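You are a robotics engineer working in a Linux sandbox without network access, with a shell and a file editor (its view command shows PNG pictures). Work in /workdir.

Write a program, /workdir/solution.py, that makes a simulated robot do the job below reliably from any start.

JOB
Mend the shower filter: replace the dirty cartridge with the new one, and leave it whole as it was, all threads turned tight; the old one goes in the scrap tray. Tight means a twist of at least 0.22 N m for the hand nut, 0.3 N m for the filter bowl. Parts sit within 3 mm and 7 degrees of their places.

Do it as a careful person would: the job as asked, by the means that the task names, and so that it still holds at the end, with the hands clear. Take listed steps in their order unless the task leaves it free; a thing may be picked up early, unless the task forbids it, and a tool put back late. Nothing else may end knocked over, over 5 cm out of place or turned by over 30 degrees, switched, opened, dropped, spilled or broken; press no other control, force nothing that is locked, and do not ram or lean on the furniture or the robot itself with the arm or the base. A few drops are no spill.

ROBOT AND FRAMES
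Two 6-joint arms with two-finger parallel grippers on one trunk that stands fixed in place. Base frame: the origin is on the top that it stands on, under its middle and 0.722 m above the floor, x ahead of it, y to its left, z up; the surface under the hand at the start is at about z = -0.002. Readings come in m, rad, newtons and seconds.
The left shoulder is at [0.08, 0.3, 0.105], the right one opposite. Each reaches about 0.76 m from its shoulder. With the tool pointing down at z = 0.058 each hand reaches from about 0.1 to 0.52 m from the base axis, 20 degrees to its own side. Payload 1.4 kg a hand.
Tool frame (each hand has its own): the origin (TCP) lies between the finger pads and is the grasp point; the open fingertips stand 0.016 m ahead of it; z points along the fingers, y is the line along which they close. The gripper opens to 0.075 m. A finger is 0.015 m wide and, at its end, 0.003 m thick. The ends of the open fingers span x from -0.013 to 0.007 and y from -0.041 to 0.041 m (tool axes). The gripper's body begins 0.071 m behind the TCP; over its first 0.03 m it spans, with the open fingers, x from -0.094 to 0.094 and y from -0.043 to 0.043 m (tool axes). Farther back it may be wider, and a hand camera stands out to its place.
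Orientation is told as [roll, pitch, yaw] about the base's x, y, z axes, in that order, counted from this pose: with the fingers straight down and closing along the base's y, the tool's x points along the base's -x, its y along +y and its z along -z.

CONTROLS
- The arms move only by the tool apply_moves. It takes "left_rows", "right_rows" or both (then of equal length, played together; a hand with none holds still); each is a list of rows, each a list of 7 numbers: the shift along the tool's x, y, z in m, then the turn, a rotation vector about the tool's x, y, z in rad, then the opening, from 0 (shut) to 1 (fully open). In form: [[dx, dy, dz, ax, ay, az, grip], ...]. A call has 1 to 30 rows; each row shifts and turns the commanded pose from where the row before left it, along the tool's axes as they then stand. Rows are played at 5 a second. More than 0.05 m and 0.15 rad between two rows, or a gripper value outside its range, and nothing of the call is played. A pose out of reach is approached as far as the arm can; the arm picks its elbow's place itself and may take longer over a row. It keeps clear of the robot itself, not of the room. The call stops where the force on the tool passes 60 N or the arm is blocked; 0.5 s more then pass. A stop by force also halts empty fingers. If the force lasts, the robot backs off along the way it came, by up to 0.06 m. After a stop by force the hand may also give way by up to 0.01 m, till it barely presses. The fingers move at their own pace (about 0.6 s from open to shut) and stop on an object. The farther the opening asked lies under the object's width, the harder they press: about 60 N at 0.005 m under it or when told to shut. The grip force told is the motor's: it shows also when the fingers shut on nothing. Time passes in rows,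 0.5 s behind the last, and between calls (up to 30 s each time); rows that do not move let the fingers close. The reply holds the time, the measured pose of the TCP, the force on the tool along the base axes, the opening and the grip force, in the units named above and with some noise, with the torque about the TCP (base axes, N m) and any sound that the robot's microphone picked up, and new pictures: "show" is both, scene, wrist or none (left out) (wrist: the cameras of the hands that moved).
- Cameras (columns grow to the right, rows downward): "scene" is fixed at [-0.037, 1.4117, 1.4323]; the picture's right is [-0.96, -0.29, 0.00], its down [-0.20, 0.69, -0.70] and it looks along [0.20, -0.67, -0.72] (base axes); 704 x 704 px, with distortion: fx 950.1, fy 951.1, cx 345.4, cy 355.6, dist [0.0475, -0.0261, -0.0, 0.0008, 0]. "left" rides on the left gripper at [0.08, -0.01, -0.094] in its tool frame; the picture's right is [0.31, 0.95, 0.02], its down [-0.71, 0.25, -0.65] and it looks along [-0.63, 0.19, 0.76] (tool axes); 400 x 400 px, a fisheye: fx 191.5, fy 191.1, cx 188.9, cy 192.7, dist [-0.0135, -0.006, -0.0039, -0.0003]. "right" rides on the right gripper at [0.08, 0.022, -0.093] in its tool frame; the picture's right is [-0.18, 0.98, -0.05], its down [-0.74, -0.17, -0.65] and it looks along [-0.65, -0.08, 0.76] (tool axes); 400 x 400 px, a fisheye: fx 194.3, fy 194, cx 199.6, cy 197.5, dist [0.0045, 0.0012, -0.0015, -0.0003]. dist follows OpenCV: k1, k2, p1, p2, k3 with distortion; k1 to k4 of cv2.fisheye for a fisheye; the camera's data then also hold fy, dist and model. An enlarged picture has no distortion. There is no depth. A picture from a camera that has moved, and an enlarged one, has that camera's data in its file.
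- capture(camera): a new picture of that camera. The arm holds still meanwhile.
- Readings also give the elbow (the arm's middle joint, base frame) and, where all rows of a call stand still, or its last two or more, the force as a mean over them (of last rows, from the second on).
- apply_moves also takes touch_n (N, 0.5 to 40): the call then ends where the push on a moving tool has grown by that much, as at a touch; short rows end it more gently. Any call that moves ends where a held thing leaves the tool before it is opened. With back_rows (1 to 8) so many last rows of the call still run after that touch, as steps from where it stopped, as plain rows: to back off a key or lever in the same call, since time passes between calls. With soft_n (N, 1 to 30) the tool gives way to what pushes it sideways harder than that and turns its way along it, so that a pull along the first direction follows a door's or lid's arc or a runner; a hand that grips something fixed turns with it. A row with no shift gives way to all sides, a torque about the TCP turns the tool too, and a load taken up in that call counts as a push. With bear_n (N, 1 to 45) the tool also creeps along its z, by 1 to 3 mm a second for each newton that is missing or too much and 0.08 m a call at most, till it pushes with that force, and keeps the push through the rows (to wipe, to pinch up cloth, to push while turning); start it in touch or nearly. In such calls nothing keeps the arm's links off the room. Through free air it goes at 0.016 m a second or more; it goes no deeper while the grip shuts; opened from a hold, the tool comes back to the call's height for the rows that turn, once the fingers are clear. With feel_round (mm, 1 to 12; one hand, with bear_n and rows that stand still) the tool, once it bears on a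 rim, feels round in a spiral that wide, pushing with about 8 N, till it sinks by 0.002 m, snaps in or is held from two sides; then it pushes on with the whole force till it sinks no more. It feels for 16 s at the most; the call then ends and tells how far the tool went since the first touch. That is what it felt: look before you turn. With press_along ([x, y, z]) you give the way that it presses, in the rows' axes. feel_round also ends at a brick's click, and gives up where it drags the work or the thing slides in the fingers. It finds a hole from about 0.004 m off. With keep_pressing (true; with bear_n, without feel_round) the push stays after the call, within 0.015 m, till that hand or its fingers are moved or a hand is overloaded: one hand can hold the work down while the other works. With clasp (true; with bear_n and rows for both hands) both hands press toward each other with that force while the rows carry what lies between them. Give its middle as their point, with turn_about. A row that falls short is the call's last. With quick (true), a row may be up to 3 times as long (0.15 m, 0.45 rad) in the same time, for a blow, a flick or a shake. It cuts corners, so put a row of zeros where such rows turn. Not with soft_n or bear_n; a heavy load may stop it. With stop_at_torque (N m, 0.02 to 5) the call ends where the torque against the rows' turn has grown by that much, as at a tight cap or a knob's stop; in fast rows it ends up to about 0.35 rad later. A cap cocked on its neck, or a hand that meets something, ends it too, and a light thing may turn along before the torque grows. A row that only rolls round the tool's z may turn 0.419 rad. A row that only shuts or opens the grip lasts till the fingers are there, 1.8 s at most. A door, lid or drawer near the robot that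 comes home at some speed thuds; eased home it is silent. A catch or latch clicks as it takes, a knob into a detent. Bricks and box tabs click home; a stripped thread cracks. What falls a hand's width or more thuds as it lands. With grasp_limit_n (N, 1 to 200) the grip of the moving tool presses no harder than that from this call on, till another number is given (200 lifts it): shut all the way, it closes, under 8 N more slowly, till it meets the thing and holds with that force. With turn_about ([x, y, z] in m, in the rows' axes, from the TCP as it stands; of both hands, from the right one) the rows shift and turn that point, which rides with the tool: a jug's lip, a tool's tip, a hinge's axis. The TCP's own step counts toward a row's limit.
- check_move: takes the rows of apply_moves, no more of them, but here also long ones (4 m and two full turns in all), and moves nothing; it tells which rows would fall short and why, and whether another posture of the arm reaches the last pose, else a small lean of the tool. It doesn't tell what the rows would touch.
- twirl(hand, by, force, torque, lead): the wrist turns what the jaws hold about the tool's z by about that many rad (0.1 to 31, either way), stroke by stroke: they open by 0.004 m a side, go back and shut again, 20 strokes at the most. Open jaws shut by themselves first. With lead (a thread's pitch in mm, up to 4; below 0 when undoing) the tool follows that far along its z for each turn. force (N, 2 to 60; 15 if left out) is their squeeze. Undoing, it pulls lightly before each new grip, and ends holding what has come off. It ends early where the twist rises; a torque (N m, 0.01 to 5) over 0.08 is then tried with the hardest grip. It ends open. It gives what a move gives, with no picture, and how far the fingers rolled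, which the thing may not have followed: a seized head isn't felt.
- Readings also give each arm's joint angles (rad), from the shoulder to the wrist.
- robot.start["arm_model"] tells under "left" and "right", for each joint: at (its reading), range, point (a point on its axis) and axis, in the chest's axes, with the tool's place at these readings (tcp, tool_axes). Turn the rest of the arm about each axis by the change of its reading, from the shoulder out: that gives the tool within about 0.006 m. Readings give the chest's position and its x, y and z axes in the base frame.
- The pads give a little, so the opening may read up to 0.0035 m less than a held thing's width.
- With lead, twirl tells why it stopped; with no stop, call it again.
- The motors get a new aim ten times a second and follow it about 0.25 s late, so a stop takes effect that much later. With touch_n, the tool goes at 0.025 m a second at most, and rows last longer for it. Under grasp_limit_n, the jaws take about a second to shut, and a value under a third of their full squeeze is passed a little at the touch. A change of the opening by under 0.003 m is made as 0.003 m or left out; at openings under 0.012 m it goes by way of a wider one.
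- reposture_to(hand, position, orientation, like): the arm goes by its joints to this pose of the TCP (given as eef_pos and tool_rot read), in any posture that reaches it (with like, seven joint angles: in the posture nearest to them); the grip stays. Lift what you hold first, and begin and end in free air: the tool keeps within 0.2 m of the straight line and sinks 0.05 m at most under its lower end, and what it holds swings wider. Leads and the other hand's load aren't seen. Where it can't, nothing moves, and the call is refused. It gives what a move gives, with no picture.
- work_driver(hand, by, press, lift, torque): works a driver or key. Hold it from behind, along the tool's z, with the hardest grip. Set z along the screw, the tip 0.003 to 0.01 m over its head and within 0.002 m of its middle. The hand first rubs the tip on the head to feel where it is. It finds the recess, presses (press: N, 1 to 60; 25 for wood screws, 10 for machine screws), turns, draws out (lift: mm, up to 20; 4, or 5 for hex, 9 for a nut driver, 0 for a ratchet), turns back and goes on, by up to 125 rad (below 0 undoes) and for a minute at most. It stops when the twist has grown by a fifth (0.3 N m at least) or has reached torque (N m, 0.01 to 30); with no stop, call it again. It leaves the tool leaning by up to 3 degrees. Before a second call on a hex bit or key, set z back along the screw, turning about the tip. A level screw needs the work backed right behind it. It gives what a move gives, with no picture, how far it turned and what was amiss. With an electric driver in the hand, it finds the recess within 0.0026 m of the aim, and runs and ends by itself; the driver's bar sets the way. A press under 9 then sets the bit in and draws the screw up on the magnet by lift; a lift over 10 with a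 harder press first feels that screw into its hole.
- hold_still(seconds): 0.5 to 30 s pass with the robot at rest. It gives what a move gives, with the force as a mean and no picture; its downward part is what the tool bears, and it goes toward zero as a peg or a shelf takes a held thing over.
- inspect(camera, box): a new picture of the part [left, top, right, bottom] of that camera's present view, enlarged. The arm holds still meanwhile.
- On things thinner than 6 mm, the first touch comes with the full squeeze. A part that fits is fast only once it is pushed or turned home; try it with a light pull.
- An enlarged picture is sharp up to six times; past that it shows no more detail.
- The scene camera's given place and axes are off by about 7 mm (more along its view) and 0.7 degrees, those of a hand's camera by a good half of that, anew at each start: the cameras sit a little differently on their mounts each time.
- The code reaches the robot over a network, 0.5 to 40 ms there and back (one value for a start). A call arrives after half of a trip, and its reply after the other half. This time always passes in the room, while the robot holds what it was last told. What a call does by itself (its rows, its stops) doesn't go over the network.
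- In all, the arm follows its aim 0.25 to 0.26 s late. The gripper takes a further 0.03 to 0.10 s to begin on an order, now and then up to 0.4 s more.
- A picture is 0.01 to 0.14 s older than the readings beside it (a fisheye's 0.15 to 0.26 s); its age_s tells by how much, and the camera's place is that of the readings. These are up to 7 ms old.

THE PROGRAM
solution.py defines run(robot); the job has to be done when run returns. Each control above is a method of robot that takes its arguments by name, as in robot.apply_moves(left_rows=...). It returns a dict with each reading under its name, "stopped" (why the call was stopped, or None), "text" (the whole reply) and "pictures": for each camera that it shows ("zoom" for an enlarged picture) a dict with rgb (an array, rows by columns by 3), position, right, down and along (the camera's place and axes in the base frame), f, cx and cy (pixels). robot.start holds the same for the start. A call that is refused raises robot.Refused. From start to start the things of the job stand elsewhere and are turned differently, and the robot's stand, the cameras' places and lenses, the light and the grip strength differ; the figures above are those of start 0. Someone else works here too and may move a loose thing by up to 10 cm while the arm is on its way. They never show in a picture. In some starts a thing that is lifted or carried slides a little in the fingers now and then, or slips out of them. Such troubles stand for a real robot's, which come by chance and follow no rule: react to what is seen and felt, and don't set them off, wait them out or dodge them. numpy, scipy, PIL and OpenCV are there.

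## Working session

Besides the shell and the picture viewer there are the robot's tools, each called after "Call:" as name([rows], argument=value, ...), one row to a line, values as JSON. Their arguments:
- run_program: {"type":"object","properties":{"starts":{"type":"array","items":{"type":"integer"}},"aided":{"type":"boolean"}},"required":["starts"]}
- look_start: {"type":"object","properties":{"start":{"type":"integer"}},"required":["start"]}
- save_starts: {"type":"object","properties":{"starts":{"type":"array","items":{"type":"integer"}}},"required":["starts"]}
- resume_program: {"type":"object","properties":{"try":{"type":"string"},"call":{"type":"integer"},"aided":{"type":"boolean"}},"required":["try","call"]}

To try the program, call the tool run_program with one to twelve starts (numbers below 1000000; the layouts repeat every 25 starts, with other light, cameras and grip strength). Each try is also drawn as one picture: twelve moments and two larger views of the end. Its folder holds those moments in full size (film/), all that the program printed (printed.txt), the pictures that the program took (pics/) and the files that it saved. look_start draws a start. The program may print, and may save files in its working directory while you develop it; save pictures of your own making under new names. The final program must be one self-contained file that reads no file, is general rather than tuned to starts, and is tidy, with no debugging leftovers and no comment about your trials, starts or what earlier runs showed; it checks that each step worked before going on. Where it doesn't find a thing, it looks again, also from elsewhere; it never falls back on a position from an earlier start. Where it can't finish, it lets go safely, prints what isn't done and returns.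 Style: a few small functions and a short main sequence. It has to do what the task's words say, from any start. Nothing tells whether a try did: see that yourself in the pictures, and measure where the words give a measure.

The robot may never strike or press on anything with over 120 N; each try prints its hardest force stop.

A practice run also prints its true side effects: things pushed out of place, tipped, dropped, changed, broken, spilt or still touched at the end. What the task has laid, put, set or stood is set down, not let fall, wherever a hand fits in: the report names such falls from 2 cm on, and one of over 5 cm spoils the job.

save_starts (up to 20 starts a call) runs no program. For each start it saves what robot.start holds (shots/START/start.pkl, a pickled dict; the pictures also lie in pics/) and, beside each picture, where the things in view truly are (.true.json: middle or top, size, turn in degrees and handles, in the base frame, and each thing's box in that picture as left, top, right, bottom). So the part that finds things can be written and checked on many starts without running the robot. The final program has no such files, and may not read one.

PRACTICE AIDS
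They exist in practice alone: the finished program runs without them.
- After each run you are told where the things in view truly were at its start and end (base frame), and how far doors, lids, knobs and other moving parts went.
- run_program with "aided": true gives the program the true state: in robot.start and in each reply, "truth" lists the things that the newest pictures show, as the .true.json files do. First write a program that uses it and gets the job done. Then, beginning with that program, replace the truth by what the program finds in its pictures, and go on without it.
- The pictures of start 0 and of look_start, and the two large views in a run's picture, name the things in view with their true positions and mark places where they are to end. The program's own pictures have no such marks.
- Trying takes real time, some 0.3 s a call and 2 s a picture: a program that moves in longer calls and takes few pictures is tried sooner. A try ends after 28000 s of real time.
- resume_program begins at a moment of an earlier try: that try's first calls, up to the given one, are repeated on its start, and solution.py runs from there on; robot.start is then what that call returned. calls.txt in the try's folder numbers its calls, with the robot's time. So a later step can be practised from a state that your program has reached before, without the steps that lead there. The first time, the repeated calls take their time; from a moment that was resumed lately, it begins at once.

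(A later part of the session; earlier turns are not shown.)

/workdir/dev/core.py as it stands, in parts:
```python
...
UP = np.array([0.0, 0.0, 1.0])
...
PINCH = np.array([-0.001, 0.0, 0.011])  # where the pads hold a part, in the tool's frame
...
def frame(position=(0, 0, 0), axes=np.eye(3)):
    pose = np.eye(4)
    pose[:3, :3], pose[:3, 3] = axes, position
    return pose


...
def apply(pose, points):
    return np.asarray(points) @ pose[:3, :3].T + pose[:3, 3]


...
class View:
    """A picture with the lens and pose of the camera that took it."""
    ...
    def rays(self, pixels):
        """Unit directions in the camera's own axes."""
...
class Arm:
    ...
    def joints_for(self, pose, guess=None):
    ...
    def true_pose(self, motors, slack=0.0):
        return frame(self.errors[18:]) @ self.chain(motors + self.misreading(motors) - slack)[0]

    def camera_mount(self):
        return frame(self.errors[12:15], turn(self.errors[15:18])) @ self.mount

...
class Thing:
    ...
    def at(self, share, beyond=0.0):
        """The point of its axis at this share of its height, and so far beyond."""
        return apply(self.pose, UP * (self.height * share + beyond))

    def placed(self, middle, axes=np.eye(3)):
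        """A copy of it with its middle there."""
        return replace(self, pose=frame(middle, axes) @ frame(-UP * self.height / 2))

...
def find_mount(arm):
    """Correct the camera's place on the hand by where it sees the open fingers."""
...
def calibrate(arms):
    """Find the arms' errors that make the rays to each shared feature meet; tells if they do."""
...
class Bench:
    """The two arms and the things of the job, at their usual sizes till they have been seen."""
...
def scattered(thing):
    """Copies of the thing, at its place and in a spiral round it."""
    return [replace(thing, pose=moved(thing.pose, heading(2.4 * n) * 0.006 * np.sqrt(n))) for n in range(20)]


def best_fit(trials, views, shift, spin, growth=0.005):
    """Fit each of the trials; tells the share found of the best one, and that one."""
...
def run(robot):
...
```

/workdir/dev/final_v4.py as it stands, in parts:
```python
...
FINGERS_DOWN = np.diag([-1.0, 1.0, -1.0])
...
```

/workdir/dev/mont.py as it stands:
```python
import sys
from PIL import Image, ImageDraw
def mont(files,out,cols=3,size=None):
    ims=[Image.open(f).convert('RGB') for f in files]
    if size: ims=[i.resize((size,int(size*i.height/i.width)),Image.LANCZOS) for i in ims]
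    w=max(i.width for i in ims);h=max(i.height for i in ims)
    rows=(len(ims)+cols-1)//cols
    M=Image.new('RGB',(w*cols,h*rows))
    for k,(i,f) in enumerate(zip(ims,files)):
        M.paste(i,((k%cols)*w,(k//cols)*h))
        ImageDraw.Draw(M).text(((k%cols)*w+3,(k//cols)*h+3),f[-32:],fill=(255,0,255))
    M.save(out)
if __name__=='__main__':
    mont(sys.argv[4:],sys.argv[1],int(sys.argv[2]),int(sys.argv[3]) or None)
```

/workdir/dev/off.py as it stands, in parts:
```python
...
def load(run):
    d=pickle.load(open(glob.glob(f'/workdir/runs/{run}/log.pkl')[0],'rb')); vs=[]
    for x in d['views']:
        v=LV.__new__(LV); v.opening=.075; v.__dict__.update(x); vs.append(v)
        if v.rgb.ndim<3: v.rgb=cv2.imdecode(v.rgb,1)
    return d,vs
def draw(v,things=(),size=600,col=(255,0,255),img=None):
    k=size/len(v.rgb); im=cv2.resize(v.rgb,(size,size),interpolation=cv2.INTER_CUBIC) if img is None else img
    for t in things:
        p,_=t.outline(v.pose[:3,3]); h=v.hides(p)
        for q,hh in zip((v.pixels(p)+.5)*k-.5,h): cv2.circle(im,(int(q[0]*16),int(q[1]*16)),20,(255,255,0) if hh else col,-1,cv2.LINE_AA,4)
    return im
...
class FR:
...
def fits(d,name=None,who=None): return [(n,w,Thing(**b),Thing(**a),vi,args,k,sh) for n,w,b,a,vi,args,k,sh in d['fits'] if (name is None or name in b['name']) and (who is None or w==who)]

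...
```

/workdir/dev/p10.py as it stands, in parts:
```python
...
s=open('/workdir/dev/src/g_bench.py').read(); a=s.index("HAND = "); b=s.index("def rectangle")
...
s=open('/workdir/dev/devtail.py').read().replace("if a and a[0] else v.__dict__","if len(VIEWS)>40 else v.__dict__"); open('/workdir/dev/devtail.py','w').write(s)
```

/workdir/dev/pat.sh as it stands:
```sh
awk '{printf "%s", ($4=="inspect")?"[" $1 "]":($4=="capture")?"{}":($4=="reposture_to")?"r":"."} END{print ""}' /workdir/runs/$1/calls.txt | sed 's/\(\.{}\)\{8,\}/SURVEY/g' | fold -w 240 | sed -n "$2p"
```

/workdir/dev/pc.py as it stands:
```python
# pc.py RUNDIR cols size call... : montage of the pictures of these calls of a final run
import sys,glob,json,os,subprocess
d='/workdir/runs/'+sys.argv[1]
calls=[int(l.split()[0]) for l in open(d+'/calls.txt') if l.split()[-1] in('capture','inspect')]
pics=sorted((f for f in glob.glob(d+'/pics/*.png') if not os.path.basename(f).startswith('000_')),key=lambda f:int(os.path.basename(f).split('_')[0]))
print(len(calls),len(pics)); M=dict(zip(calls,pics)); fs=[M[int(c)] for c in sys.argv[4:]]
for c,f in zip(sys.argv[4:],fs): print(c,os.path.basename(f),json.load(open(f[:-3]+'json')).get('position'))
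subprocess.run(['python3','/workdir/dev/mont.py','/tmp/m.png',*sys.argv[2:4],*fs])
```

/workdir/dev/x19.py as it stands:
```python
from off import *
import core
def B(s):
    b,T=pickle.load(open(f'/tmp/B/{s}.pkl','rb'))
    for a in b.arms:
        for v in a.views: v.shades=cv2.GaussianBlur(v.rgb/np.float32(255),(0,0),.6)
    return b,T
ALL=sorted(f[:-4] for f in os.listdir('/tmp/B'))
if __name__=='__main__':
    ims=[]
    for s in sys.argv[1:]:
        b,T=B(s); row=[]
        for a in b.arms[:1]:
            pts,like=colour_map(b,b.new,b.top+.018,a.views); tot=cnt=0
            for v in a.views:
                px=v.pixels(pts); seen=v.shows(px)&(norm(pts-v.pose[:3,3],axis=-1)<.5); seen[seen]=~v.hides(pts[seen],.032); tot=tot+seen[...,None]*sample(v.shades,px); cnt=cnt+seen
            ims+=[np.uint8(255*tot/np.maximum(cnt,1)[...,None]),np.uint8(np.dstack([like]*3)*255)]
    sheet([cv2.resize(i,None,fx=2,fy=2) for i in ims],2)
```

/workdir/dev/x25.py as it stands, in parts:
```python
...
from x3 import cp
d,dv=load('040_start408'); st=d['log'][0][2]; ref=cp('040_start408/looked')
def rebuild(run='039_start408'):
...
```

View /tmp/m.png

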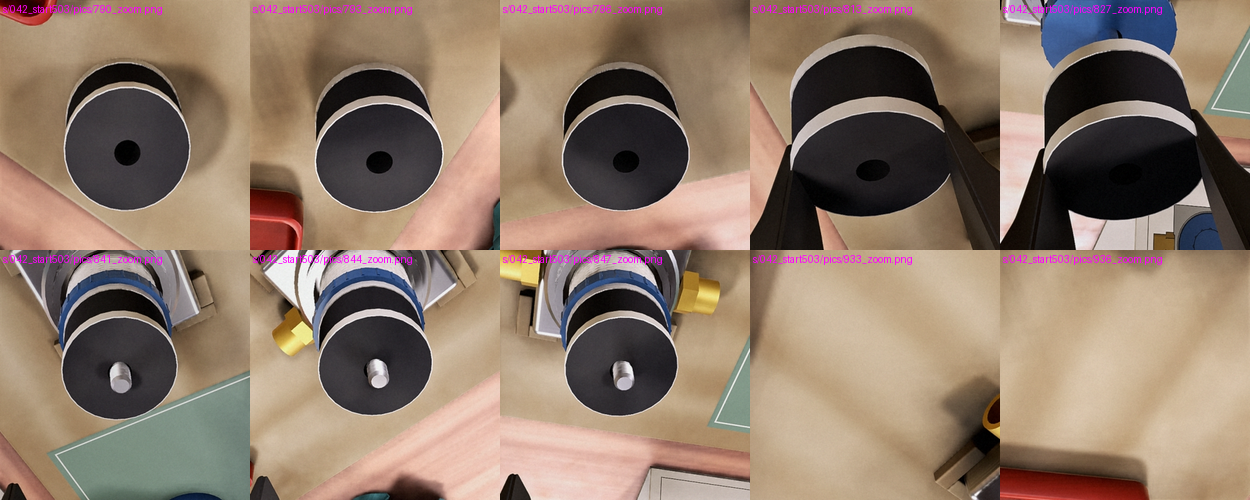

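```bash
cd /workdir; cat dev/x20.py | head -30; dev/pat.sh 042_start503 1,5; python3 dev/pc.py 042_start503 6 200 621 624 627 666 669 672 684 687 690 729 732 735 747 750 753 763 766 774 | tail -18
```

```text
# rebuild benches from the pictures of final runs (self-calibration offline)
from x19 import *
from PIL import Image
def pics(run):
    d='/workdir/runs/'+run
    calls=[int(l.split()[0]) for l in open(d+'/calls.txt') if l.split()[-1] in('capture','inspect')]
    fs=sorted((f for f in glob.glob(d+'/pics/*.png') if not os.path.basename(f).startswith('000_')),key=lambda f:int(os.path.basename(f).split('_')[0]))
    return list(zip(calls,fs))
def pic(f): return dict(json.load(open(f[:-3]+'json')),rgb=np.array(Image.open(f).convert('RGB')))
if __name__=='__main__':
    P=pics('034_start233'); st=pickle.load(open('/workdir/runs/036_start233/log.pkl','rb'))['log'][0][2]
    for tag,(lo,hi) in zip('abc',((3,81),(133,211),(270,348))):
        b,T=B('233')
        for a in b.arms:
            m=Arm(FR(st),a.side).mount; vs=[]
            for (n,f),old in zip([(n,f) for n,f in P if lo<=n<=hi and a.side in f],a.views[1:]):
                v=View(pic(f)); q=a.joints_for(v.pose@inv(m),old.motors); v.tool=a.true_pose(q,old.slack); v.pose=v.tool@a.camera_mount(); v.opening=.075; v.shades=None; vs.append(v)
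            print(tag,len(vs),norm(gap(v.pose,old.pose))); a.views=vs
        pickle.dump((b,T),open(f'/tmp/B/233{tag}.pkl','wb'))
{}{}..rSURVEY...rSURVEY....r{}.r{}.r{}.r[96].r[99].r[102]{}.r{}.r{}.r{}.r[115].r[118].r[121]..r{}.r{}.r{}.r[134].r[137].r[140].r[143].r[146].r[149].r[152].r[155].r[158].[160].[162].......[170].[172]........[181].[183].......[191].[193].....
[199].[201]..........[212].[214].........[224].[226]........[235].r[238].r[241]........................[266].r[269].r[272].r[275].[277].[279].........[289].[291].....[297].[299].....[305].[307].....[313].[315]........[324].[326]..........[3
37].[339].........[349].[351]........[360].[362]........[371].[373]........[382].[384]........[393].[395].........[405].[407]........[416].[418].......[426].r[429].r[432]....................[453].r[456].r[459].r[462].r[465]...[469].r[472].r
[475]...................[495].r[498].r[501].r[504].r[507]....[512].r[515].r[518].......................[542].r[545].r[548].r[551].r[554]...[558].r{}.r{}.r{}.r[570].r[573].........................[599].r{}.r{}.r{}.r[611].r[614].r[617]..r[621
].r[624].r[627].r[630]......[637].r[640].r[643]........[652]............r[666].r[669].r[672].r[675].r[678].r[681].r[684].r[687].r[690].r[693]......[700].r[703].r[706]........[715]............r[729].r[732].r[735].r[738].r[741].r[744].r[747].
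621 670_zoom.png [0.255, -0.2228, 0.2562]
624 673_zoom.png [0.1839, -0.0968, 0.2528]
627 676_zoom.png [0.1895, -0.1753, 0.2528]
666 716_zoom.png [0.2558, -0.2226, 0.2586]
669 719_zoom.png [0.183, -0.0952, 0.2551]
672 722_zoom.png [0.1888, -0.1759, 0.2556]
684 735_zoom.png [0.2558, -0.2235, 0.2555]
687 738_zoom.png [0.1852, -0.0951, 0.2525]
690 741_zoom.png [0.1893, -0.1759, 0.2524]
729 781_zoom.png [0.2554, -0.2238, 0.2599]
732 784_zoom.png [0.1862, -0.0942, 0.2569]
735 787_zoom.png [0.1888, -0.1748, 0.2559]
747 799_zoom.png [0.2549, -0.224, 0.2588]
750 802_zoom.png [0.1862, -0.0948, 0.2527]
753 805_zoom.png [0.1892, -0.1755, 0.2525]
763 816_zoom.png [0.1837, -0.1805, 0.2645]
766 819_zoom.png [0.1838, -0.1805, 0.256]
774 827_zoom.png [0.1839, -0.1818, 0.2295]
```

View /tmp/m.png

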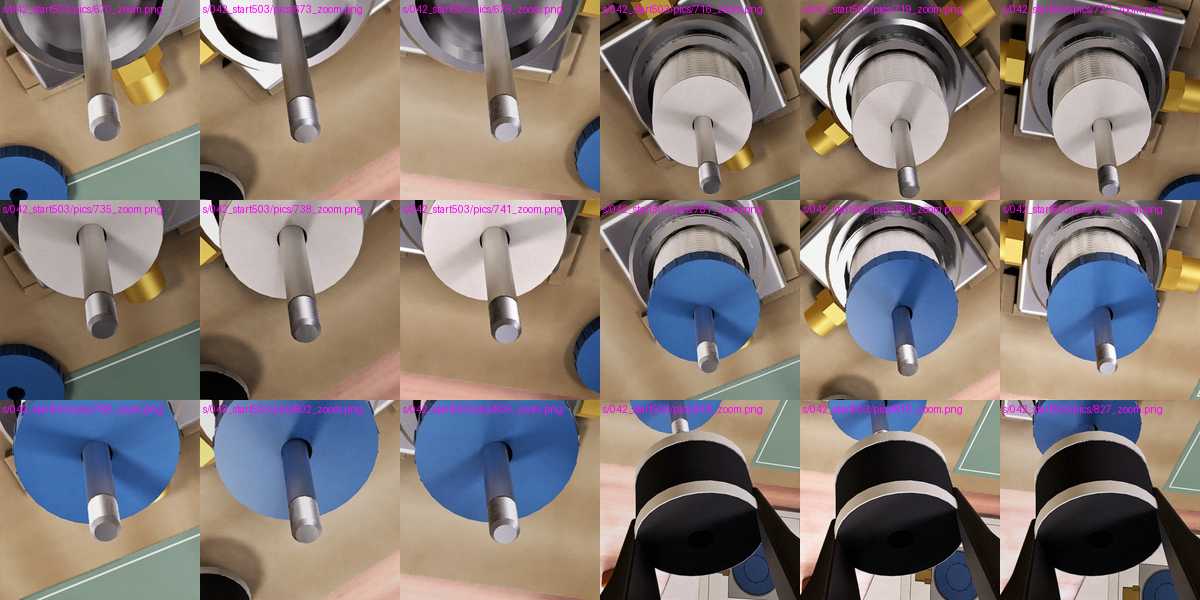

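```bash
cd /workdir; python3 dev/pc.py 041_start519 6 200 838 841 844 896 899 902 | tail -6; cp /tmp/m.png /tmp/m0.png; python3 dev/pc.py 042_start503 6 200 456 459 462 788 791 794 | tail -6; python3 -c "
import cv2,numpy as np
cv2.imwrite('/tmp/m.png',np.vstack([cv2.imread('/tmp/m0.png'),cv2.imread('/tmp/m.png')]))"; cat runs/042_start503/pics/847_zoom.json | tr -d ' \n'; echo; sed -n 770,800p runs/042_start503/calls.txt | awk '{printf "%s:%s:%s ", $1,$2,substr($4,1,3)}'
```

```text
838 893_zoom.png [0.1943, 0.1499, 0.2602]
841 896_zoom.png [0.2337, 0.2983, 0.2634]
844 899_zoom.png [0.179, 0.2342, 0.262]
896 952_zoom.png [0.1951, 0.15, 0.2604]
899 955_zoom.png [0.2341, 0.2979, 0.2633]
902 958_zoom.png [0.179, 0.2343, 0.2621]
456 501_zoom.png [0.255, -0.2247, 0.259]
459 504_zoom.png [0.1841, -0.0955, 0.2552]
462 507_zoom.png [0.189, -0.1754, 0.2562]
788 841_zoom.png [0.2552, -0.2243, 0.2786]
791 844_zoom.png [0.1852, -0.097, 0.2715]
794 847_zoom.png [0.1889, -0.1768, 0.271]
{"position":[0.1889,-0.1768,0.271],"right":[-0.3515,0.9344,0.058],"down":[0.6725,0.2089,0.7101],"along":[0.6513,0.2886,-0.7018],"f":731.4,"cx":173.3,"cy":345.4,"age_s":0.161}
770:1115.0:app 771:1115.8:app 772:1117.1:app 773:1117.8:app 774:1117.8:ins 775:1119.4:app 776:1120.1:app 777:1120.8:app 778:1121.5:app 779:1122.2:app 780:1123.0:app 781:1123.7:app 782:1125.5:app 783:1126.4:app 784:1127.5:app 785:1128.2:app 786:1131.4:app 787:1132.2:rep 788:1132.2:ins 789:1137.2:app 790:1137.9:rep 791:1137.9:ins 792:1141.0:app 793:1141.8:rep 794:1141.8:ins 795:1143.0:app 796:1143.7:rep 797:1147.2:app 798:1147.2:cap 799:1149.6:app 800:1149.6:cap 
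```

View /tmp/m.png

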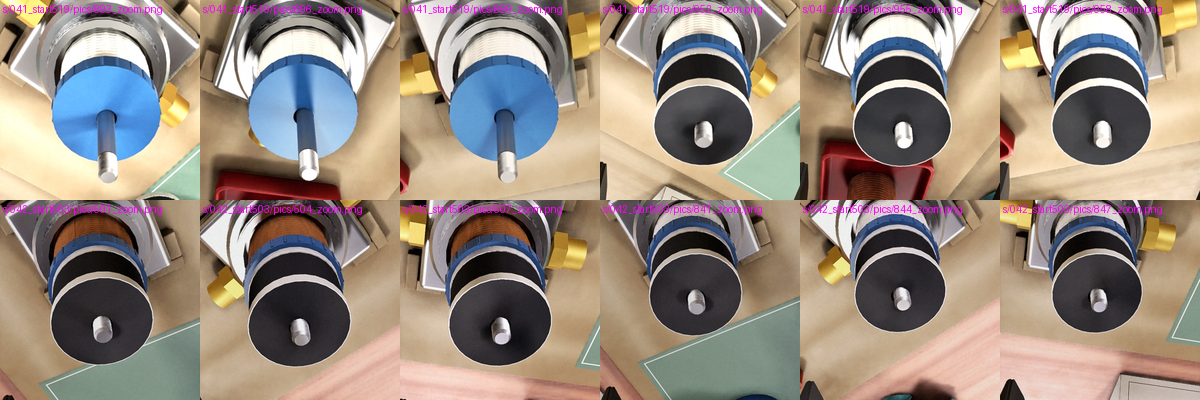

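Call:
save_starts(starts=[503,514])

```text
shots/503: start.pkl, pics/000_scene.true.json, pics/000_right.true.json, pics/000_left.true.json
shots/514: start.pkl, pics/000_scene.true.json, pics/000_right.true.json, pics/000_left.true.json
```

```bash
cd /workdir/dev; cat > x29.py <<'EOF'
# replay of a final run: calibrated views by call number
from off import *
from PIL import Image
def pics(run):
    d='/workdir/runs/'+run
    calls=[int(l.split()[0]) for l in open(d+'/calls.txt') if l.split()[-1] in('capture','inspect')]
    fs=sorted((f for f in glob.glob(d+'/pics/*.png') if not os.path.basename(f).startswith('000_')),key=lambda f:int(os.path.basename(f).split('_')[0]))
    return dict(zip(calls,fs))
def pic(f): return dict(json.load(open(f[:-3]+'json')),rgb=np.array(Image.open(f).convert('RGB')))
class Replay:
    def __init__(s,run):
        s.P=pics(run); st=pickle.load(open(f'/workdir/shots/{run.split("start")[1]}/start.pkl','rb')); s.b=b=Bench(FR(st)); s.m={a.side:a.mount for a in b.arms}; c=f'/tmp/cal_{run}.pkl'
        if not os.path.exists(c):
            d,dv=load('040_start408')
            for old,f in zip(dv[:38],s.P.values()):
                a=b.arms[old.side=='left']; v=View(pic(f)); v.motors=a.joints_for(v.pose@inv(a.mount),old.motors); v.slack=old.slack; v.opening=.075; a.views.append(v)
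            for a in b.arms: find_mount(a)
            print(calibrate(b.arms)); pickle.dump([(a.mount,a.errors) for a in b.arms],open(c,'wb'))
        for a,(m,e) in zip(b.arms,pickle.load(open(c,'rb'))): a.mount,a.errors=m,e
    def views(s,side,*calls,opening=.075):
        a=s.b.arms[side=='left']; out=[]
        for n in calls:
            v=View(pic(s.P[n])); v.motors=a.joints_for(v.pose@inv(s.m[side]),a.zero); v.tool=a.true_pose(v.motors); v.pose=v.tool@a.camera_mount(); v.opening=opening; out.append(v)
        return out
if __name__=='__main__':
    R=Replay('042_start503'); b=R.b; S=1.05
    def find(t,mid,V):
        t=replace(t,scale=S); sh,r=best_fit([g for z in(-.008,0,.008) for g in scattered(t.placed(np.add(mid,UP*z)))[:7]],V,.005,(.04,.04,0),.02); print(t.name,round(sh,2),r.at(0),r.scale); return r
    k=find(b.block,(.277,-.136,.099),R.views('right',456,459,462)); S=k.scale
    find(b.new,(.277,-.136,.055),R.views('right',666,669,672)); find(b.spacer,(.277,-.136,.078),R.views('right',729,732,735)); find(b.block,(.277,-.136,.099),R.views('right',788,791,794))
    head=replace(b.head,scale=S,pose=frame(k.at(0)-UP*.045*S)); print('tip',head.at(1)); ims=[]
    for calls in((621,624,627),(684,687,690),(747,750,753)):
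        V=R.views('right',*calls); foot=.06; drums=[(r,max(lo-foot,0),hi-foot) for r,lo,hi in head.drums if hi>foot]; o=[]
        for z in (-.002,-.001,0,.001,.002,.003,.005,.008,.011):
            rod=replace(head,drums=drums,pose=head.pose@frame(UP*(foot*S+z))); sh=best_fit([rod],V,(.003,.003,.0015),(0,0,0),0)[0]; o.append(f'{sh:.2f}/{(rod.at(1)-head.at(1))[2]*1e3:.1f}')
            if z==0: ims+=[draw(v,[rod],300) for v in V[:1]]
        print(calls,*o)
EOF
sleep 45; ls ../shots/503; python3 x29.py
```

```text
pics
start.pkl
True
carbon block 0.55 [ 0.266  -0.1347  0.0867] 1.0500958455989853
new cartridge 0.56 [ 0.2645 -0.1343  0.0424] 1.0331983675299314
spacer disc 0.46 [ 0.2655 -0.1337  0.0776] 1.0481469403704842
carbon block 0.65 [ 0.2646 -0.1341  0.0883] 1.0473202233659509
tip [ 0.266  -0.1347  0.1266]
(621, 624, 627) 0.48/0.3 0.48/0.3 0.47/2.1 0.47/2.1 0.47/2.1 0.47/2.1 0.47/2.1 0.25/10.2 0.24/12.8
(684, 687, 690) 0.44/0.5 0.45/0.5 0.45/0.6 0.45/0.6 0.45/0.6 0.45/0.6 0.40/3.0 0.24/9.4 0.26/10.6
(747, 750, 753) 0.46/0.2 0.46/0.2 0.46/0.2 0.47/0.2 0.46/0.3 0.46/0.5 0.40/2.8 0.27/9.8 0.28/11.9
```

```bash
cd /workdir/dev; cat > x30.py <<'EOF'
from x29 import *
R=Replay('042_start503'); b=R.b
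def centre(V):
    A=0;B=0
    for v in V:
        d=v.pose[:3,:3]@v.rays(np.ones(2)*len(v.rgb)/2); M=np.eye(3)-np.outer(d,d); A=A+M; B=B+M@v.pose[:3,3]
    return np.linalg.solve(A,B)
for c in((456,459,462),(621,624,627),(666,669,672),(684,687,690),(729,732,735),(747,750,753),(788,791,794)): 
    V=R.views('right',*c); print(c,centre(V),[round(apply(v.tool,PINCH)[2],4) for v in V],V[0].focal[0])
for c in (763,766,774): v,=R.views('right',c); print(c,apply(v.tool,PINCH))
for c in (640,643,652,703,706,715): v,=R.views('right',c); print(c,apply(v.tool,PINCH))
EOF
python3 x30.py
```

```text
(456, 459, 462) [ 0.2658 -0.1323  0.0953] [np.float64(0.1593), np.float64(0.1584), np.float64(0.1599)] 776.2
(621, 624, 627) [ 0.2651 -0.134   0.1136] [np.float64(0.1567), np.float64(0.1559), np.float64(0.1566)] 1275.4
(666, 669, 672) [ 0.2642 -0.1325  0.0523] [np.float64(0.1588), np.float64(0.1584), np.float64(0.1593)] 884.2
(684, 687, 690) [ 0.2656 -0.1341  0.113 ] [np.float64(0.1559), np.float64(0.1561), np.float64(0.1563)] 1264.6
(729, 732, 735) [ 0.2657 -0.1333  0.0721] [np.float64(0.1598), np.float64(0.16), np.float64(0.1598)] 884.2
(747, 750, 753) [ 0.2651 -0.1339  0.113 ] [np.float64(0.159), np.float64(0.1561), np.float64(0.1563)] 1308.9
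(788, 791, 794) [ 0.2635 -0.1346  0.1252] [np.float64(0.1791), np.float64(0.1751), np.float64(0.1746)] 751.8
763 [ 0.2663 -0.1328  0.1765]
766 [ 0.2663 -0.1331  0.1677]
774 [ 0.267  -0.1346  0.1419]
640 [ 0.2643 -0.1341  0.1725]
643 [ 0.2648 -0.1344  0.1726]
652 [ 0.2652 -0.1337  0.1459]
703 [ 0.265  -0.1334  0.161 ]
706 [ 0.2672 -0.1342  0.1532]
715 [ 0.2658 -0.1327  0.1263]
```

```bash
cd /workdir; t(){ sed -n "$2,$3p" runs/$1/calls.txt | awk 'NR>1{printf "%s:%.1f%s ", $1,$2-p,($4=="apply_moves")?"":substr($4,1,1)} {p=$2} END{print ""}'; }; t 042_start503 643 669; t 042_start503 706 732; t 042_start503 766 797; t 041_start519 877 899; t 042_start503 872 935; ls runs/042_start503/pics | sed -n '1,8p' | tr '\n' ' '; ls runs/042_start503/film
```

```text
644:0.7 645:1.2 646:0.7 647:0.7 648:0.7 649:0.9 650:1.4 651:0.7 652:0.0i 653:3.1 654:0.8 655:0.7 656:0.7 657:0.7 658:0.7 659:0.8 660:0.7 661:0.9 662:1.1 663:0.9 664:3.6 665:0.7r 666:0.1i 667:5.0 668:0.7r 669:0.0i 
707:0.7 708:1.1 709:0.7 710:0.8 711:0.7 712:0.7 713:1.3 714:0.8 715:0.0i 716:1.9 717:0.7 718:0.8 719:0.7 720:0.7 721:0.7 722:0.7 723:0.8 724:0.9 725:1.1 726:0.9 727:2.6 728:0.7r 729:0.0i 730:5.0 731:0.7r 732:0.0i 
767:0.8 768:0.7 769:1.1 770:0.7 771:0.8 772:1.3 773:0.7 774:0.0i 775:1.6 776:0.7 777:0.7 778:0.7 779:0.7 780:0.8 781:0.7 782:1.8 783:0.9 784:1.1 785:0.7 786:3.2 787:0.8r 788:0.0i 789:5.0 790:0.7r 791:0.0i 792:3.1 793:0.8r 794:0.0i 795:1.2 796:0.7r 797:3.5 
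878:0.8 879:1.1 880:1.3 881:0.7 882:0.1i 883:1.5 884:0.7 885:0.8 886:0.7 887:0.7 888:0.7 889:0.7 890:0.8 891:0.9 892:1.1 893:0.9 894:3.2 895:0.7r 896:0.0i 897:5.0 898:0.8r 899:0.0i 
873:7.0 874:2.7 875:6.5 876:1.6 877:0.7r 878:0.0i 879:5.0 880:0.7r 881:0.0i 882:3.1 883:0.8r 884:0.0i 885:21.8 886:4.3 887:0.8r 888:0.0i 889:4.9 890:0.7r 891:0.0i 892:3.2 893:0.7r 894:0.0i 895:21.8 896:0.7r 897:0.0i 898:5.0 899:0.7r 900:0.0i 901:3.1 902:0.8r 903:0.0i 904:24.4 905:6.4 906:0.7r 907:0.0i 908:5.2 909:0.7r 910:0.0i 911:3.1 912:0.8r 913:0.0i 914:21.9 915:0.7r 916:0.1i 917:4.9 918:0.7r 919:0.0i 920:3.2 921:0.7r 922:0.0i 923:25.8 924:1.7 925:0.8r 926:0.0i 927:5.0 928:0.7r 929:0.0i 930:3.2 931:0.7r 932:0.0i 933:20.5 934:0.8r 935:3.5 
000_left.json 000_left.png 000_right.json 000_right.png 000_scene.json 000_scene.png 001_right.json 001_right.png 00_0s.png
01_58s.png
02_168s.png
03_282s.png
04_442s.png
05_680s.png
06_1041s.png
07_1295s.png
08_1617s.png
09_2022s.png
10_2774s.png
11_3125s.png
```

```bash
cd /workdir; cat > solution.py <<'EOF'
def run(robot):
    print(robot.start["text"][:900])
    robot.capture(camera="right")
    robot.inspect(camera="scene", box=[330, 330, 470, 470])
    w = robot.start["right_gripper_width"]
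    r = robot.apply_moves(right_rows=[[0, 0, 0, 0, 0, 0, (w + .016) / .075]], grasp_limit_n=200)
    print(r["text"][:1100])
    robot.capture(camera="right")
    robot.inspect(camera="scene", box=[330, 330, 470, 470])
EOF
```

```text
(no output)
```

Call:
resume_program(try="042_start503", call=781)

```text
start 503: the program ran to its end; ended at 1125 s after 5 calls; force stops 0; side effects: none; picture: runs/044_start503/film.png
truly, at the start (base frame, m): new cartridge middle [0.341, -0.523, 0.021], turned -95.0 degrees; spacer disc middle [0.277, -0.136, 0.078], turned -81.0 degrees; carbon block middle [0.277, -0.136, 0.099], turned -81.0 degrees; hand nut middle [0.277, -0.136, 0.12], turned -81.0 degrees; filter bowl middle [0.277, -0.136, 0.096], turned -81.0 degrees; dirty cartridge middle [0.277, -0.136, 0.055], turned -81.0 degrees; scrap tray top [0.354, -0.35, 0.006], turned -64.0 degrees; scrap tray middle [0.354, -0.35, 0.013], turned -64.0 degrees; service board middle [0.29, -0.214, 0.0], turned -81.0 degrees; teal t-shirt middle [0.554, -0.268, 0.023], its own corners (two of the hem, then the upper outer ends) [[0.629, -0.246, -0.008], [0.573, -0.273, -0.008], [0.517, -0.182, -0.008], [0.629, -0.327, -0.008]], the middle of its top edge [0.47, -0.245, -0.003], 20% lying open; filter leaflet middle [0.483, 0.182, 0.123], turned -82.0 degrees; filter head middle [0.277, -0.136, 0.063], turned -81.0 degrees; cedar block middle [0.575, -0.072, 0.001], turned 142.0 degrees; folded red t-shirt middle [0.607, -0.511, 0.014], turned 99.0 degrees; folded yellow t-shirt middle [0.633, -0.516, 0.041], turned 101.0 degrees; linen tray middle [0.615, -0.519, -0.003], turned 99.0 degrees
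truly, at the end (base frame, m): new cartridge middle [0.277, -0.136, 0.055], turned -24.0 degrees; spacer disc middle [0.277, -0.135, 0.078], turned -33.0 degrees; carbon block middle [0.278, -0.136, 0.099], turned -163.0 degrees; hand nut middle [0.183, -0.033, 0.008], turned -134.0 degrees; filter bowl middle [0.267, 0.089, 0.063], turned 127.0 degrees; dirty cartridge middle [0.353, -0.35, 0.025], turned -127.0 degrees; scrap tray top [0.354, -0.35, 0.006], turned -64.0 degrees; filter head middle [0.277, -0.136, 0.063], turned -79.0 degrees; service board middle [0.29, -0.214, 0.0], turned -81.0 degrees; scrap tray middle [0.354, -0.35, 0.013], turned -64.0 degrees; teal t-shirt middle [0.554, -0.268, 0.023], its own corners (two of the hem, then the upper outer ends) [[0.629, -0.246, -0.008], [0.573, -0.273, -0.008], [0.517, -0.182, -0.008], [0.629, -0.327, -0.008]], the middle of its top edge [0.47, -0.245, -0.003], 20% lying open; filter leaflet middle [0.483, 0.182, 0.123], turned -82.0 degrees
time: 1123.7
left_eef_pos: [0.1862, 0.5474, 0.2341]
left_tool_rot: [-0.009, -0.466, 1.125]
left_ft_force: [-0.9, -1.6, -1.6]
left_ft_torque: [0.0, 0.05, -0.04]
left_gripper_width: 0.075
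left_gripper_force: 0.1
left_joint angles: [-1.101, -0.157, 0.0, 1.548, 1.285, 1.573, 0.023]
left_elbow: [0.0501, 0.2808, 0.3659]
right_eef_pos: [0.2736, -0.1319, 0.1492]
right_tool_rot: [-0.019, -0.31, 0.651]
right_ft_force: [-2.5, -2.2, 14.2]
right_ft_torque: [-0.01, 0.17, 0.01]
right_gripper_width: 0.0406
right_gripper_force: 27.2
right_joint angles: [0.679, -0.117, 0.0, 1.831, 1.117, 1.599, 0.026]
right_elbow: [0.0522, -0.307, 0.3671]
right joints allow a turn about the tool's z of: [2.094, -2.094]
chest position: [-0.0, -0.0001, 0.105]
chest axes: [[1.0, 0.0, 0.0001], [0.0, 1.0, -0.0001], [-0.0001, 0.0001, 1.0]]
time: 1125.3
left_eef_pos: [0.1862, 0.5474, 0.2341]
left_tool_rot: [-0.009, -0.466, 1.125]
left_ft_force: [-0.6, -2.4, -2.0]
left_mean force: [-0.35, -1.56, -1.55]
left_ft_torque: [0.02, 0.04, 0.0]
left_gripper_width: 0.075
left_gripper_force: 0.0
left_joint angles: [-1.101, -0.157, 0.0, 1.548, 1.285, 1.573, 0.023]
left_elbow: [0.0501, 0.2808, 0.3659]
right_eef_pos: [0.2742, -0.1325, 0.1506]
right_tool_rot: [-0.019, -0.312, 0.649]
right_ft_force: [0.1, 0.2, -0.5]
right_mean force: [0.41, 0.0, 0.47]
right_ft_torque: [0.05, -0.01, 0.04]
right_gripper_width: 0.0567
right_gripper_force: 0.1
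right_joint angles: [0.677, -0.119, 0.0, 1.827, 1.121, 1.599, 0.026]
right_elbow: [0.051, -0.307, 0.3669]
right hand out of reach, approached as far as the arm can: row 1 (row 1: the arm can't take that pose from this posture; short by 0.0 m and 0.052 rad)
right joints allow a turn about the tool's z of: [2.094, -2.094]
chest position: [-0.0, -0.0001, 0.105]
chest axes: [[1.0, 0.0, 0.0], [0.0, 1.0, 0.0], [0.0, 0.0, 1.0]]
```

```bash
cd /workdir; cp dev/final_v4.py solution.py; ls runs/044_start503/pics | grep png | tr '\n' ' '; python3 - <<'EOF'
import cv2,glob,numpy as np,json,pickle
fs=sorted(f for f in glob.glob('/workdir/runs/044_start503/pics/*.png') if '000_' not in f)[-4:]
ims=[]
for f in fs:
    im=cv2.imread(f)
    if 'right' in f: im=im[110:290,90:270]
    ims.append(cv2.resize(im,(330,330),interpolation=cv2.INTER_CUBIC))
cv2.imwrite('/tmp/m.png',np.hstack(ims)); print(fs)
m=pickle.load(open('/workdir/shots/503/start.pkl','rb'))['arm_model']['right']; print(m['range'],m['at'])
EOF
cd dev; cat > x30.py <<'EOF'
from x29 import *
R=Replay('042_start503'); b=R.b; a=b.arms[0]
for c in (643,652,706,715,756,760,763,766,774):
    v,=R.views('right',c,opening=.042); t=replace(b.new if c<700 else b.spacer if c<750 else b.block,scale=1.05)
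    g=t.placed(apply(v.tool,PINCH)+UP*(t.pinch-t.height/2)); sh,g=best_fit(scattered(g)[:4],[v],.003,(.1,.1,0),0)
    print(c,v.motors,np.arccos(-v.tool[2,2]).round(3),round(sh,2),g.at(0),g.tilt)
p=frame([0.2736,-0.1319,0.1492],Rotation.from_euler('xyz',[-0.019,-0.31,0.651]).as_matrix()@FINGERS_DOWN); q=a.joints_for(p,v.motors); T=a.true_pose(q); print(q,apply(T,PINCH),np.arccos(-T[2,2])); print(a.limits, a.errors[:6])
EOF
python3 x30.py
```

```text
836_right.png 837_zoom.png 839_right.png 840_zoom.png ['/workdir/runs/044_start503/pics/836_right.png', '/workdir/runs/044_start503/pics/837_zoom.png', '/workdir/runs/044_start503/pics/839_right.png', '/workdir/runs/044_start503/pics/840_zoom.png']
[[-2.58309, 3.01942], [-1.53589, 2.05949], [0.0, 0.0], [0.03491, 3.05433], [-1.53589, 1.53589], [0.03491, 3.10669], [-2.05949, 2.05949]] [0.01065, 0.44506, 0.0, 1.28735, 1.42401, 1.56242, 0.00873]
643 [0.6788 0.0803 1.4908 1.4448 1.5897 0.0217] 0.074 0.73 [ 0.2659 -0.1334  0.1444] [-0.0039 -0.0001  0.    ]
652 [0.6826 0.0594 1.6208 1.3304 1.5951 0.0276] 0.079 0.75 [ 0.2666 -0.1324  0.1175] [ 0.0003 -0.0058  0.    ]
706 [ 0.8716  0.0993  1.5812  1.467   1.685  -0.9731] 0.106 0.73 [ 0.267  -0.1346  0.1458] [-0.0028  0.0065  0.    ]
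715 [ 0.8765  0.0923  1.695   1.3604  1.6807 -0.9703] 0.102 0.74 [ 0.2655 -0.1331  0.1188] [-0.0025  0.0076  0.    ]
756 [ 0.2488  0.1438  1.4598  1.4663  1.3972 -1.4457] 0.199 0.0 [ 0.3597 -0.2321  0.1373] [0. 0. 0.]
760 [ 0.2489  0.1583  1.8627  1.0576  1.3946 -1.4457] 0.201 0.82 [ 0.3593 -0.233   0.0323] [ 0.0006  0.0273 -0.    ]
763 [ 0.6805 -0.0164  1.5714  1.348   1.5917  0.0262] 0.186 0.77 [ 0.2646 -0.1327  0.1539] [ 0.016   0.0174 -0.    ]
766 [ 0.68   -0.0225  1.613   1.3151  1.5921  0.0266] 0.184 0.78 [ 0.2645 -0.133   0.1452] [ 0.0147  0.019  -0.    ]
774 [ 0.6757 -0.046   1.7399  1.2055  1.5948  0.0254] 0.19 0.75 [ 0.2655 -0.1346  0.1191] [ 0.014   0.0134 -0.    ]
[ 0.6795 -0.1156  1.8307  1.1171  1.5985  0.0271] [ 0.2662 -0.1348  0.1361] 0.2567387256979246
[[-2.5831 -1.5359  0.0349 -1.5359  0.0349 -2.0595]
 [ 3.0194  2.0595  3.0543  1.5359  3.1067  2.0595]] [-0.0011  0.0048 -0.0075  0.0476 -0.0237 -0.0285]
```

View /tmp/m.png

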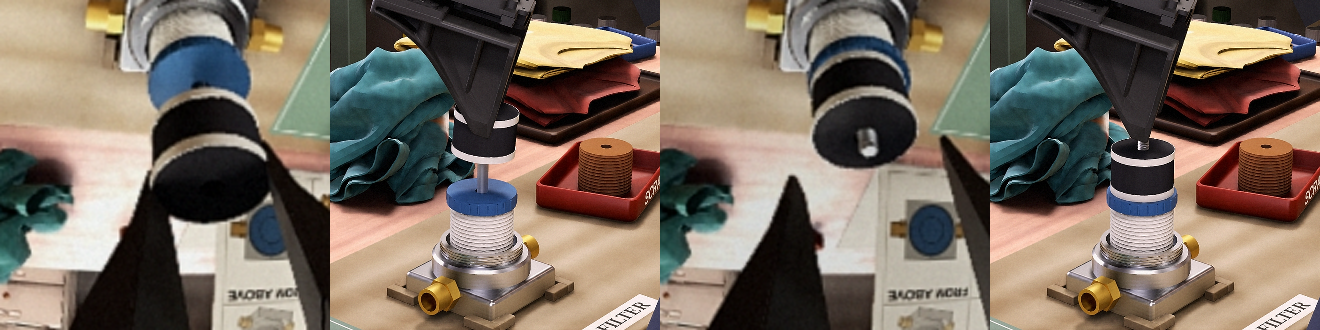

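```bash
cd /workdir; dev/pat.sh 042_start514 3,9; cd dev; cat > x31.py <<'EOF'
from off import *
# force just before the fingers open after a slide down the rod
for f in sorted(glob.glob('/workdir/runs/02[149]_*/log.pkl')+glob.glob('/workdir/runs/03[27]_*/log.pkl')):
    d=pickle.load(open(f,'rb')); L=d['log']; o=[]
    for i,(n,k,r) in enumerate(L):
        if n=='apply_moves' and 'grasp_limit_n' in k:
            s=[x for x in k if x.endswith('_rows')][0][:-5]; p=L[i-1][2]
            if k[s+'_rows'][0][6]>0 and p.get(s+'_gripper_force',0)>20 and .039<p[s+'_gripper_width']<.051: o.append(round(p[s+'_ft_force'][2]))
    print(f.split('/')[3],o); del d,L
EOF
python3 x31.py
```

```text
.........[349].r[352].r[355].r[358].[360].[362].......[370].[372].....[378].[380].....[386].[388].......[396].[398]..........[409].[411].........[421].[423]........[432].[434].........[444].[446]..........[457].[459]...........[471].[473]..
......[482].[484]........[493].[495].........[505].r[508].r[511]....................[532].r[535].r[538].r[541].r[544]....[549].r[552].r[555].....................[577].r[580].r[583].r[586].r[589]......[596].r[599].r[602].....................
..[626].r[629].r[632].r[635].r[638]...[642].r{}.r{}.r{}.r[654].r[657]....................[678].r{}.r{}.r{}...r[692].r[695].r[698].r[701].r[704].r[707].r[710]....[715].r[718].r[721].............[735]...r[740].r[743].r[746].r[749].r[752].r[75
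5].r[758]....[763].r[766].r[769]...........[781].............r[796].r[799].r[802].r[805].r[808].r[811].r[814].r[817].r[820].r[823].......r[832].r[835].r[838]..rSURVEY...rSURVEY..r[921].r[924].r[927].r[930].r[933].r[936].r[939]......[946].r[
949].r[952].........[962]....[967].......[975]....[980].......[988]....[993].....[999]....[1004].......[1012]....[1017]......[1024]....[1029]....[1034]....[1039].......[1047]....[1052].......[1060]....[1065]..r[1069].r[1072]................
.......[1096].r[1099].r[1102].r[1105].r[1108].r[1111].r[1114].r[1117]....[1122].r[1125].r[1128].......[1136].............r[1151].r[1154].r[1157].r[1160].r[1163].r[1166].r[1169].r[1172].r[1175].r[1178]...[1182].r[1185].r[1188]..........[1199
]............r[1213].r[1216].r[1219].r[1222].r[1225].r[1228].r[1231].r[1234].r[1237].r[1240]......[1247].r[1250].r[1253]............[1266]......[1273].[1275]......[1282].[1284].....[1290].[1292].....[1298].[1300]......[1307].[1309]......[13
021_start103 [0, 0, 1, -1, -1, -2]
021_start109 [-1, -1, -1, -1, 0, -2]
021_start114 [-1, -1, -2, -1, -1, -2, 2]
021_start115 [-1, 0, -1, 0, -1, -1, -1]
024_start125 [-1, -2, 0, 0, 2, -2]
024_start134 [-1, 0, 2, 0, 0, -2]
024_start141 [1, -1, -1, -2, -1, -2]
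024_start143 [0, -2, 0]
029_start127 [-1, -2, -1, 0, 0, 0, -1]
029_start133 [-1, -2, -1, 0, -1, -2, -1, -2]
029_start136 [-1, 0, 0, -1, 1, -2]
029_start142 [-1, 0, -2, -1, -2, -1, -2, -1]
029_start148 [-1, -1, -1, -1, -2, 0, -2]
037_start184 [-2, 0, 1, 1, -1, -1]
037_start234 [-2, 0, 1, -1, -1, -1, -2]
037_start259 [-1, -1, 0, -1, -1, 21, -1]
037_start34 [-1, -1, 0, 0, -2, 0]
```

```bash
cd /workdir; python3 dev/pc.py 042_start514 6 200 823 832 921 930 939 946 952 962 967 975 1012 1060 1096 1108 1117 1122 1128 1136 >/dev/null; cd dev; cat lg.sh; cat > x32.py <<'EOF'
from off import *
d,vs=load('037_start259'); L=d['log']
for i,(n,k,r) in enumerate(L):
    if n=='apply_moves' and 'grasp_limit_n' in k and 'left_rows' in k and k['left_rows'][0][6]>0 and L[i-1][2]['left_ft_force'][2]>15:
        for j in range(i-13,i+3):
            n,k,r=L[j]; print(j,n[:4],len(k.get('left_rows',[])),r['left_eef_pos'],r['left_tool_rot'],r['left_ft_force'],r['left_gripper_width'])
        for f in fits(d):
            if i-30<f[0]<i+15: print(f[0],f[1],f[3].name,f[3].at(0),f[3].tilt,round(f[7],2))
EOF
python3 x32.py
```

```text
#!/bin/bash
# lg.sh run from to
awk -v a=${2:-0} -v b=${3:-99999} '$1+0>0{n=$1+0} n>=a && n<=b' /workdir/runs/$1/out.txt | sed -E 's/\(\[[0-9., -]*\], /(/; s/  +/ /g; s/\[ /[/g' | cut -c1-140 | grep -vE 'CHECKP|^Traceback|^ File|^ raise|^ *[~^]+$'Traceback (most recent call last):
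  File "/workdir/dev/x32.py", line 4, in <module>
    if n=='apply_moves' and 'grasp_limit_n' in k and 'left_rows' in k and k['left_rows'][0][6]>0 and L[i-1][2]['left_ft_force'][2]>15:
                                                                                                     ~~~~~~~~~^^^^^^^^^^^^^^^^^
KeyError: 'left_ft_force'
```

View /tmp/m.png

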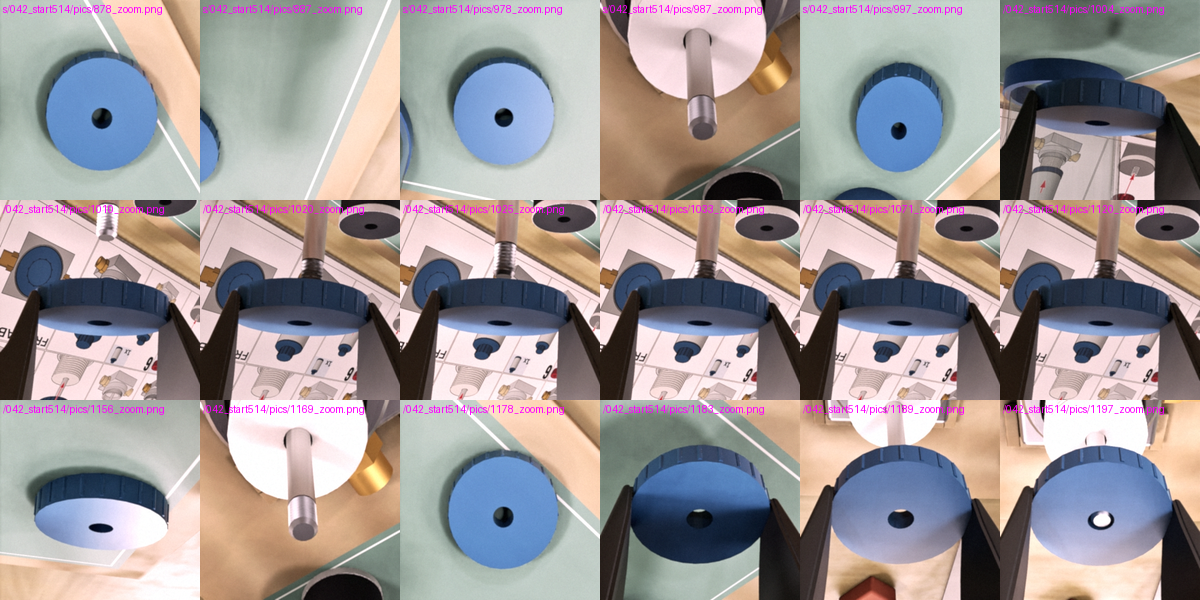

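```bash
cd /workdir/dev; sed -i "s/L\[i-1\]\[2\]\['left_ft_force'\]\[2\]/L[i-1][2].get('left_ft_force',[0,0,0])[2]/; s/r\['left_\([a-z_]*\)'\]/r.get('left_\1')/g" x32.py; python3 x32.py | cut -c1-130
```

```text
1173 appl 1 [0.3178, 0.2309, 0.1344] [0.058, -0.222, -0.338] [-1.8, -1.2, -2.0] 0.0433
1174 insp 0 None None None None
1175 appl 7 [0.318, 0.2306, 0.1287] [0.058, -0.281, -0.336] [-2.7, 1.1, 21.3] 0.0433
1176 appl 1 [0.318, 0.2309, 0.1274] [0.058, -0.283, -0.336] [-2.0, 0.2, 23.1] 0.0433
1177 appl 1 [0.3182, 0.2307, 0.1266] [0.058, -0.283, -0.336] [-2.2, 0.0, 22.9] 0.0433
1178 appl 1 [0.3182, 0.2307, 0.1265] [0.058, -0.285, -0.337] [-3.7, 0.4, 24.2] 0.0433
1179 appl 1 [0.3178, 0.2309, 0.1258] [0.058, -0.287, -0.337] [-4.3, -0.7, 26.0] 0.0433
1180 appl 1 [0.3174, 0.2309, 0.1247] [0.057, -0.288, -0.337] [-4.7, 0.6, 27.1] 0.0433
1181 appl 1 [0.3173, 0.2308, 0.1242] [0.057, -0.288, -0.338] [-4.8, 0.6, 26.9] 0.0433
1182 appl 1 [0.3175, 0.231, 0.1239] [0.057, -0.288, -0.338] [-5.2, 0.2, 28.4] 0.0433
1183 appl 1 [0.3176, 0.2307, 0.1237] [0.058, -0.293, -0.339] [-4.8, 1.1, 29.4] 0.0431
1184 appl 1 [0.3189, 0.2306, 0.1258] [0.058, -0.298, -0.339] [-5.5, 0.4, 21.0] 0.0431
1185 appl 1 [0.319, 0.2305, 0.1259] [0.058, -0.3, -0.339] [-5.2, 0.9, 20.6] 0.0431
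1186 appl 1 [0.3159, 0.2313, 0.093] [0.053, -0.216, -0.337] [1.4, -1.2, 0.4] 0.0593
1187 appl 3 [0.3173, 0.2308, 0.1172] [0.053, -0.218, -0.337] [-0.1, -0.6, -2.1] 0.0593
1188 appl 1 [0.3174, 0.2312, 0.1179] [0.053, -0.218, -0.337] [-0.1, -0.2, -1.5] 0.075
1163 see_in_hand spacer disc [0.2254 0.127  0.0379] [-0.003  0.016  0.   ] 0.75
1166 see_in_hand spacer disc [0.3149 0.2212 0.1545] [ 0.005  -0.0001  0.    ] 0.75
1169 see_in_hand spacer disc [0.3151 0.2206 0.1418] [ 0.0013  0.0032 -0.    ] 0.75
1174 see_in_hand spacer disc [0.3152 0.2211 0.1141] [-0.0002 -0.0042  0.    ] 0.76
1197 best_fit spacer disc [0.3139 0.2206 0.0753] [ 0.0001  0.0114 -0.    ] 0.53
1197 best_fit spacer disc [0.3139 0.2206 0.0753] [ 0.0003  0.0129 -0.    ] 0.53
```

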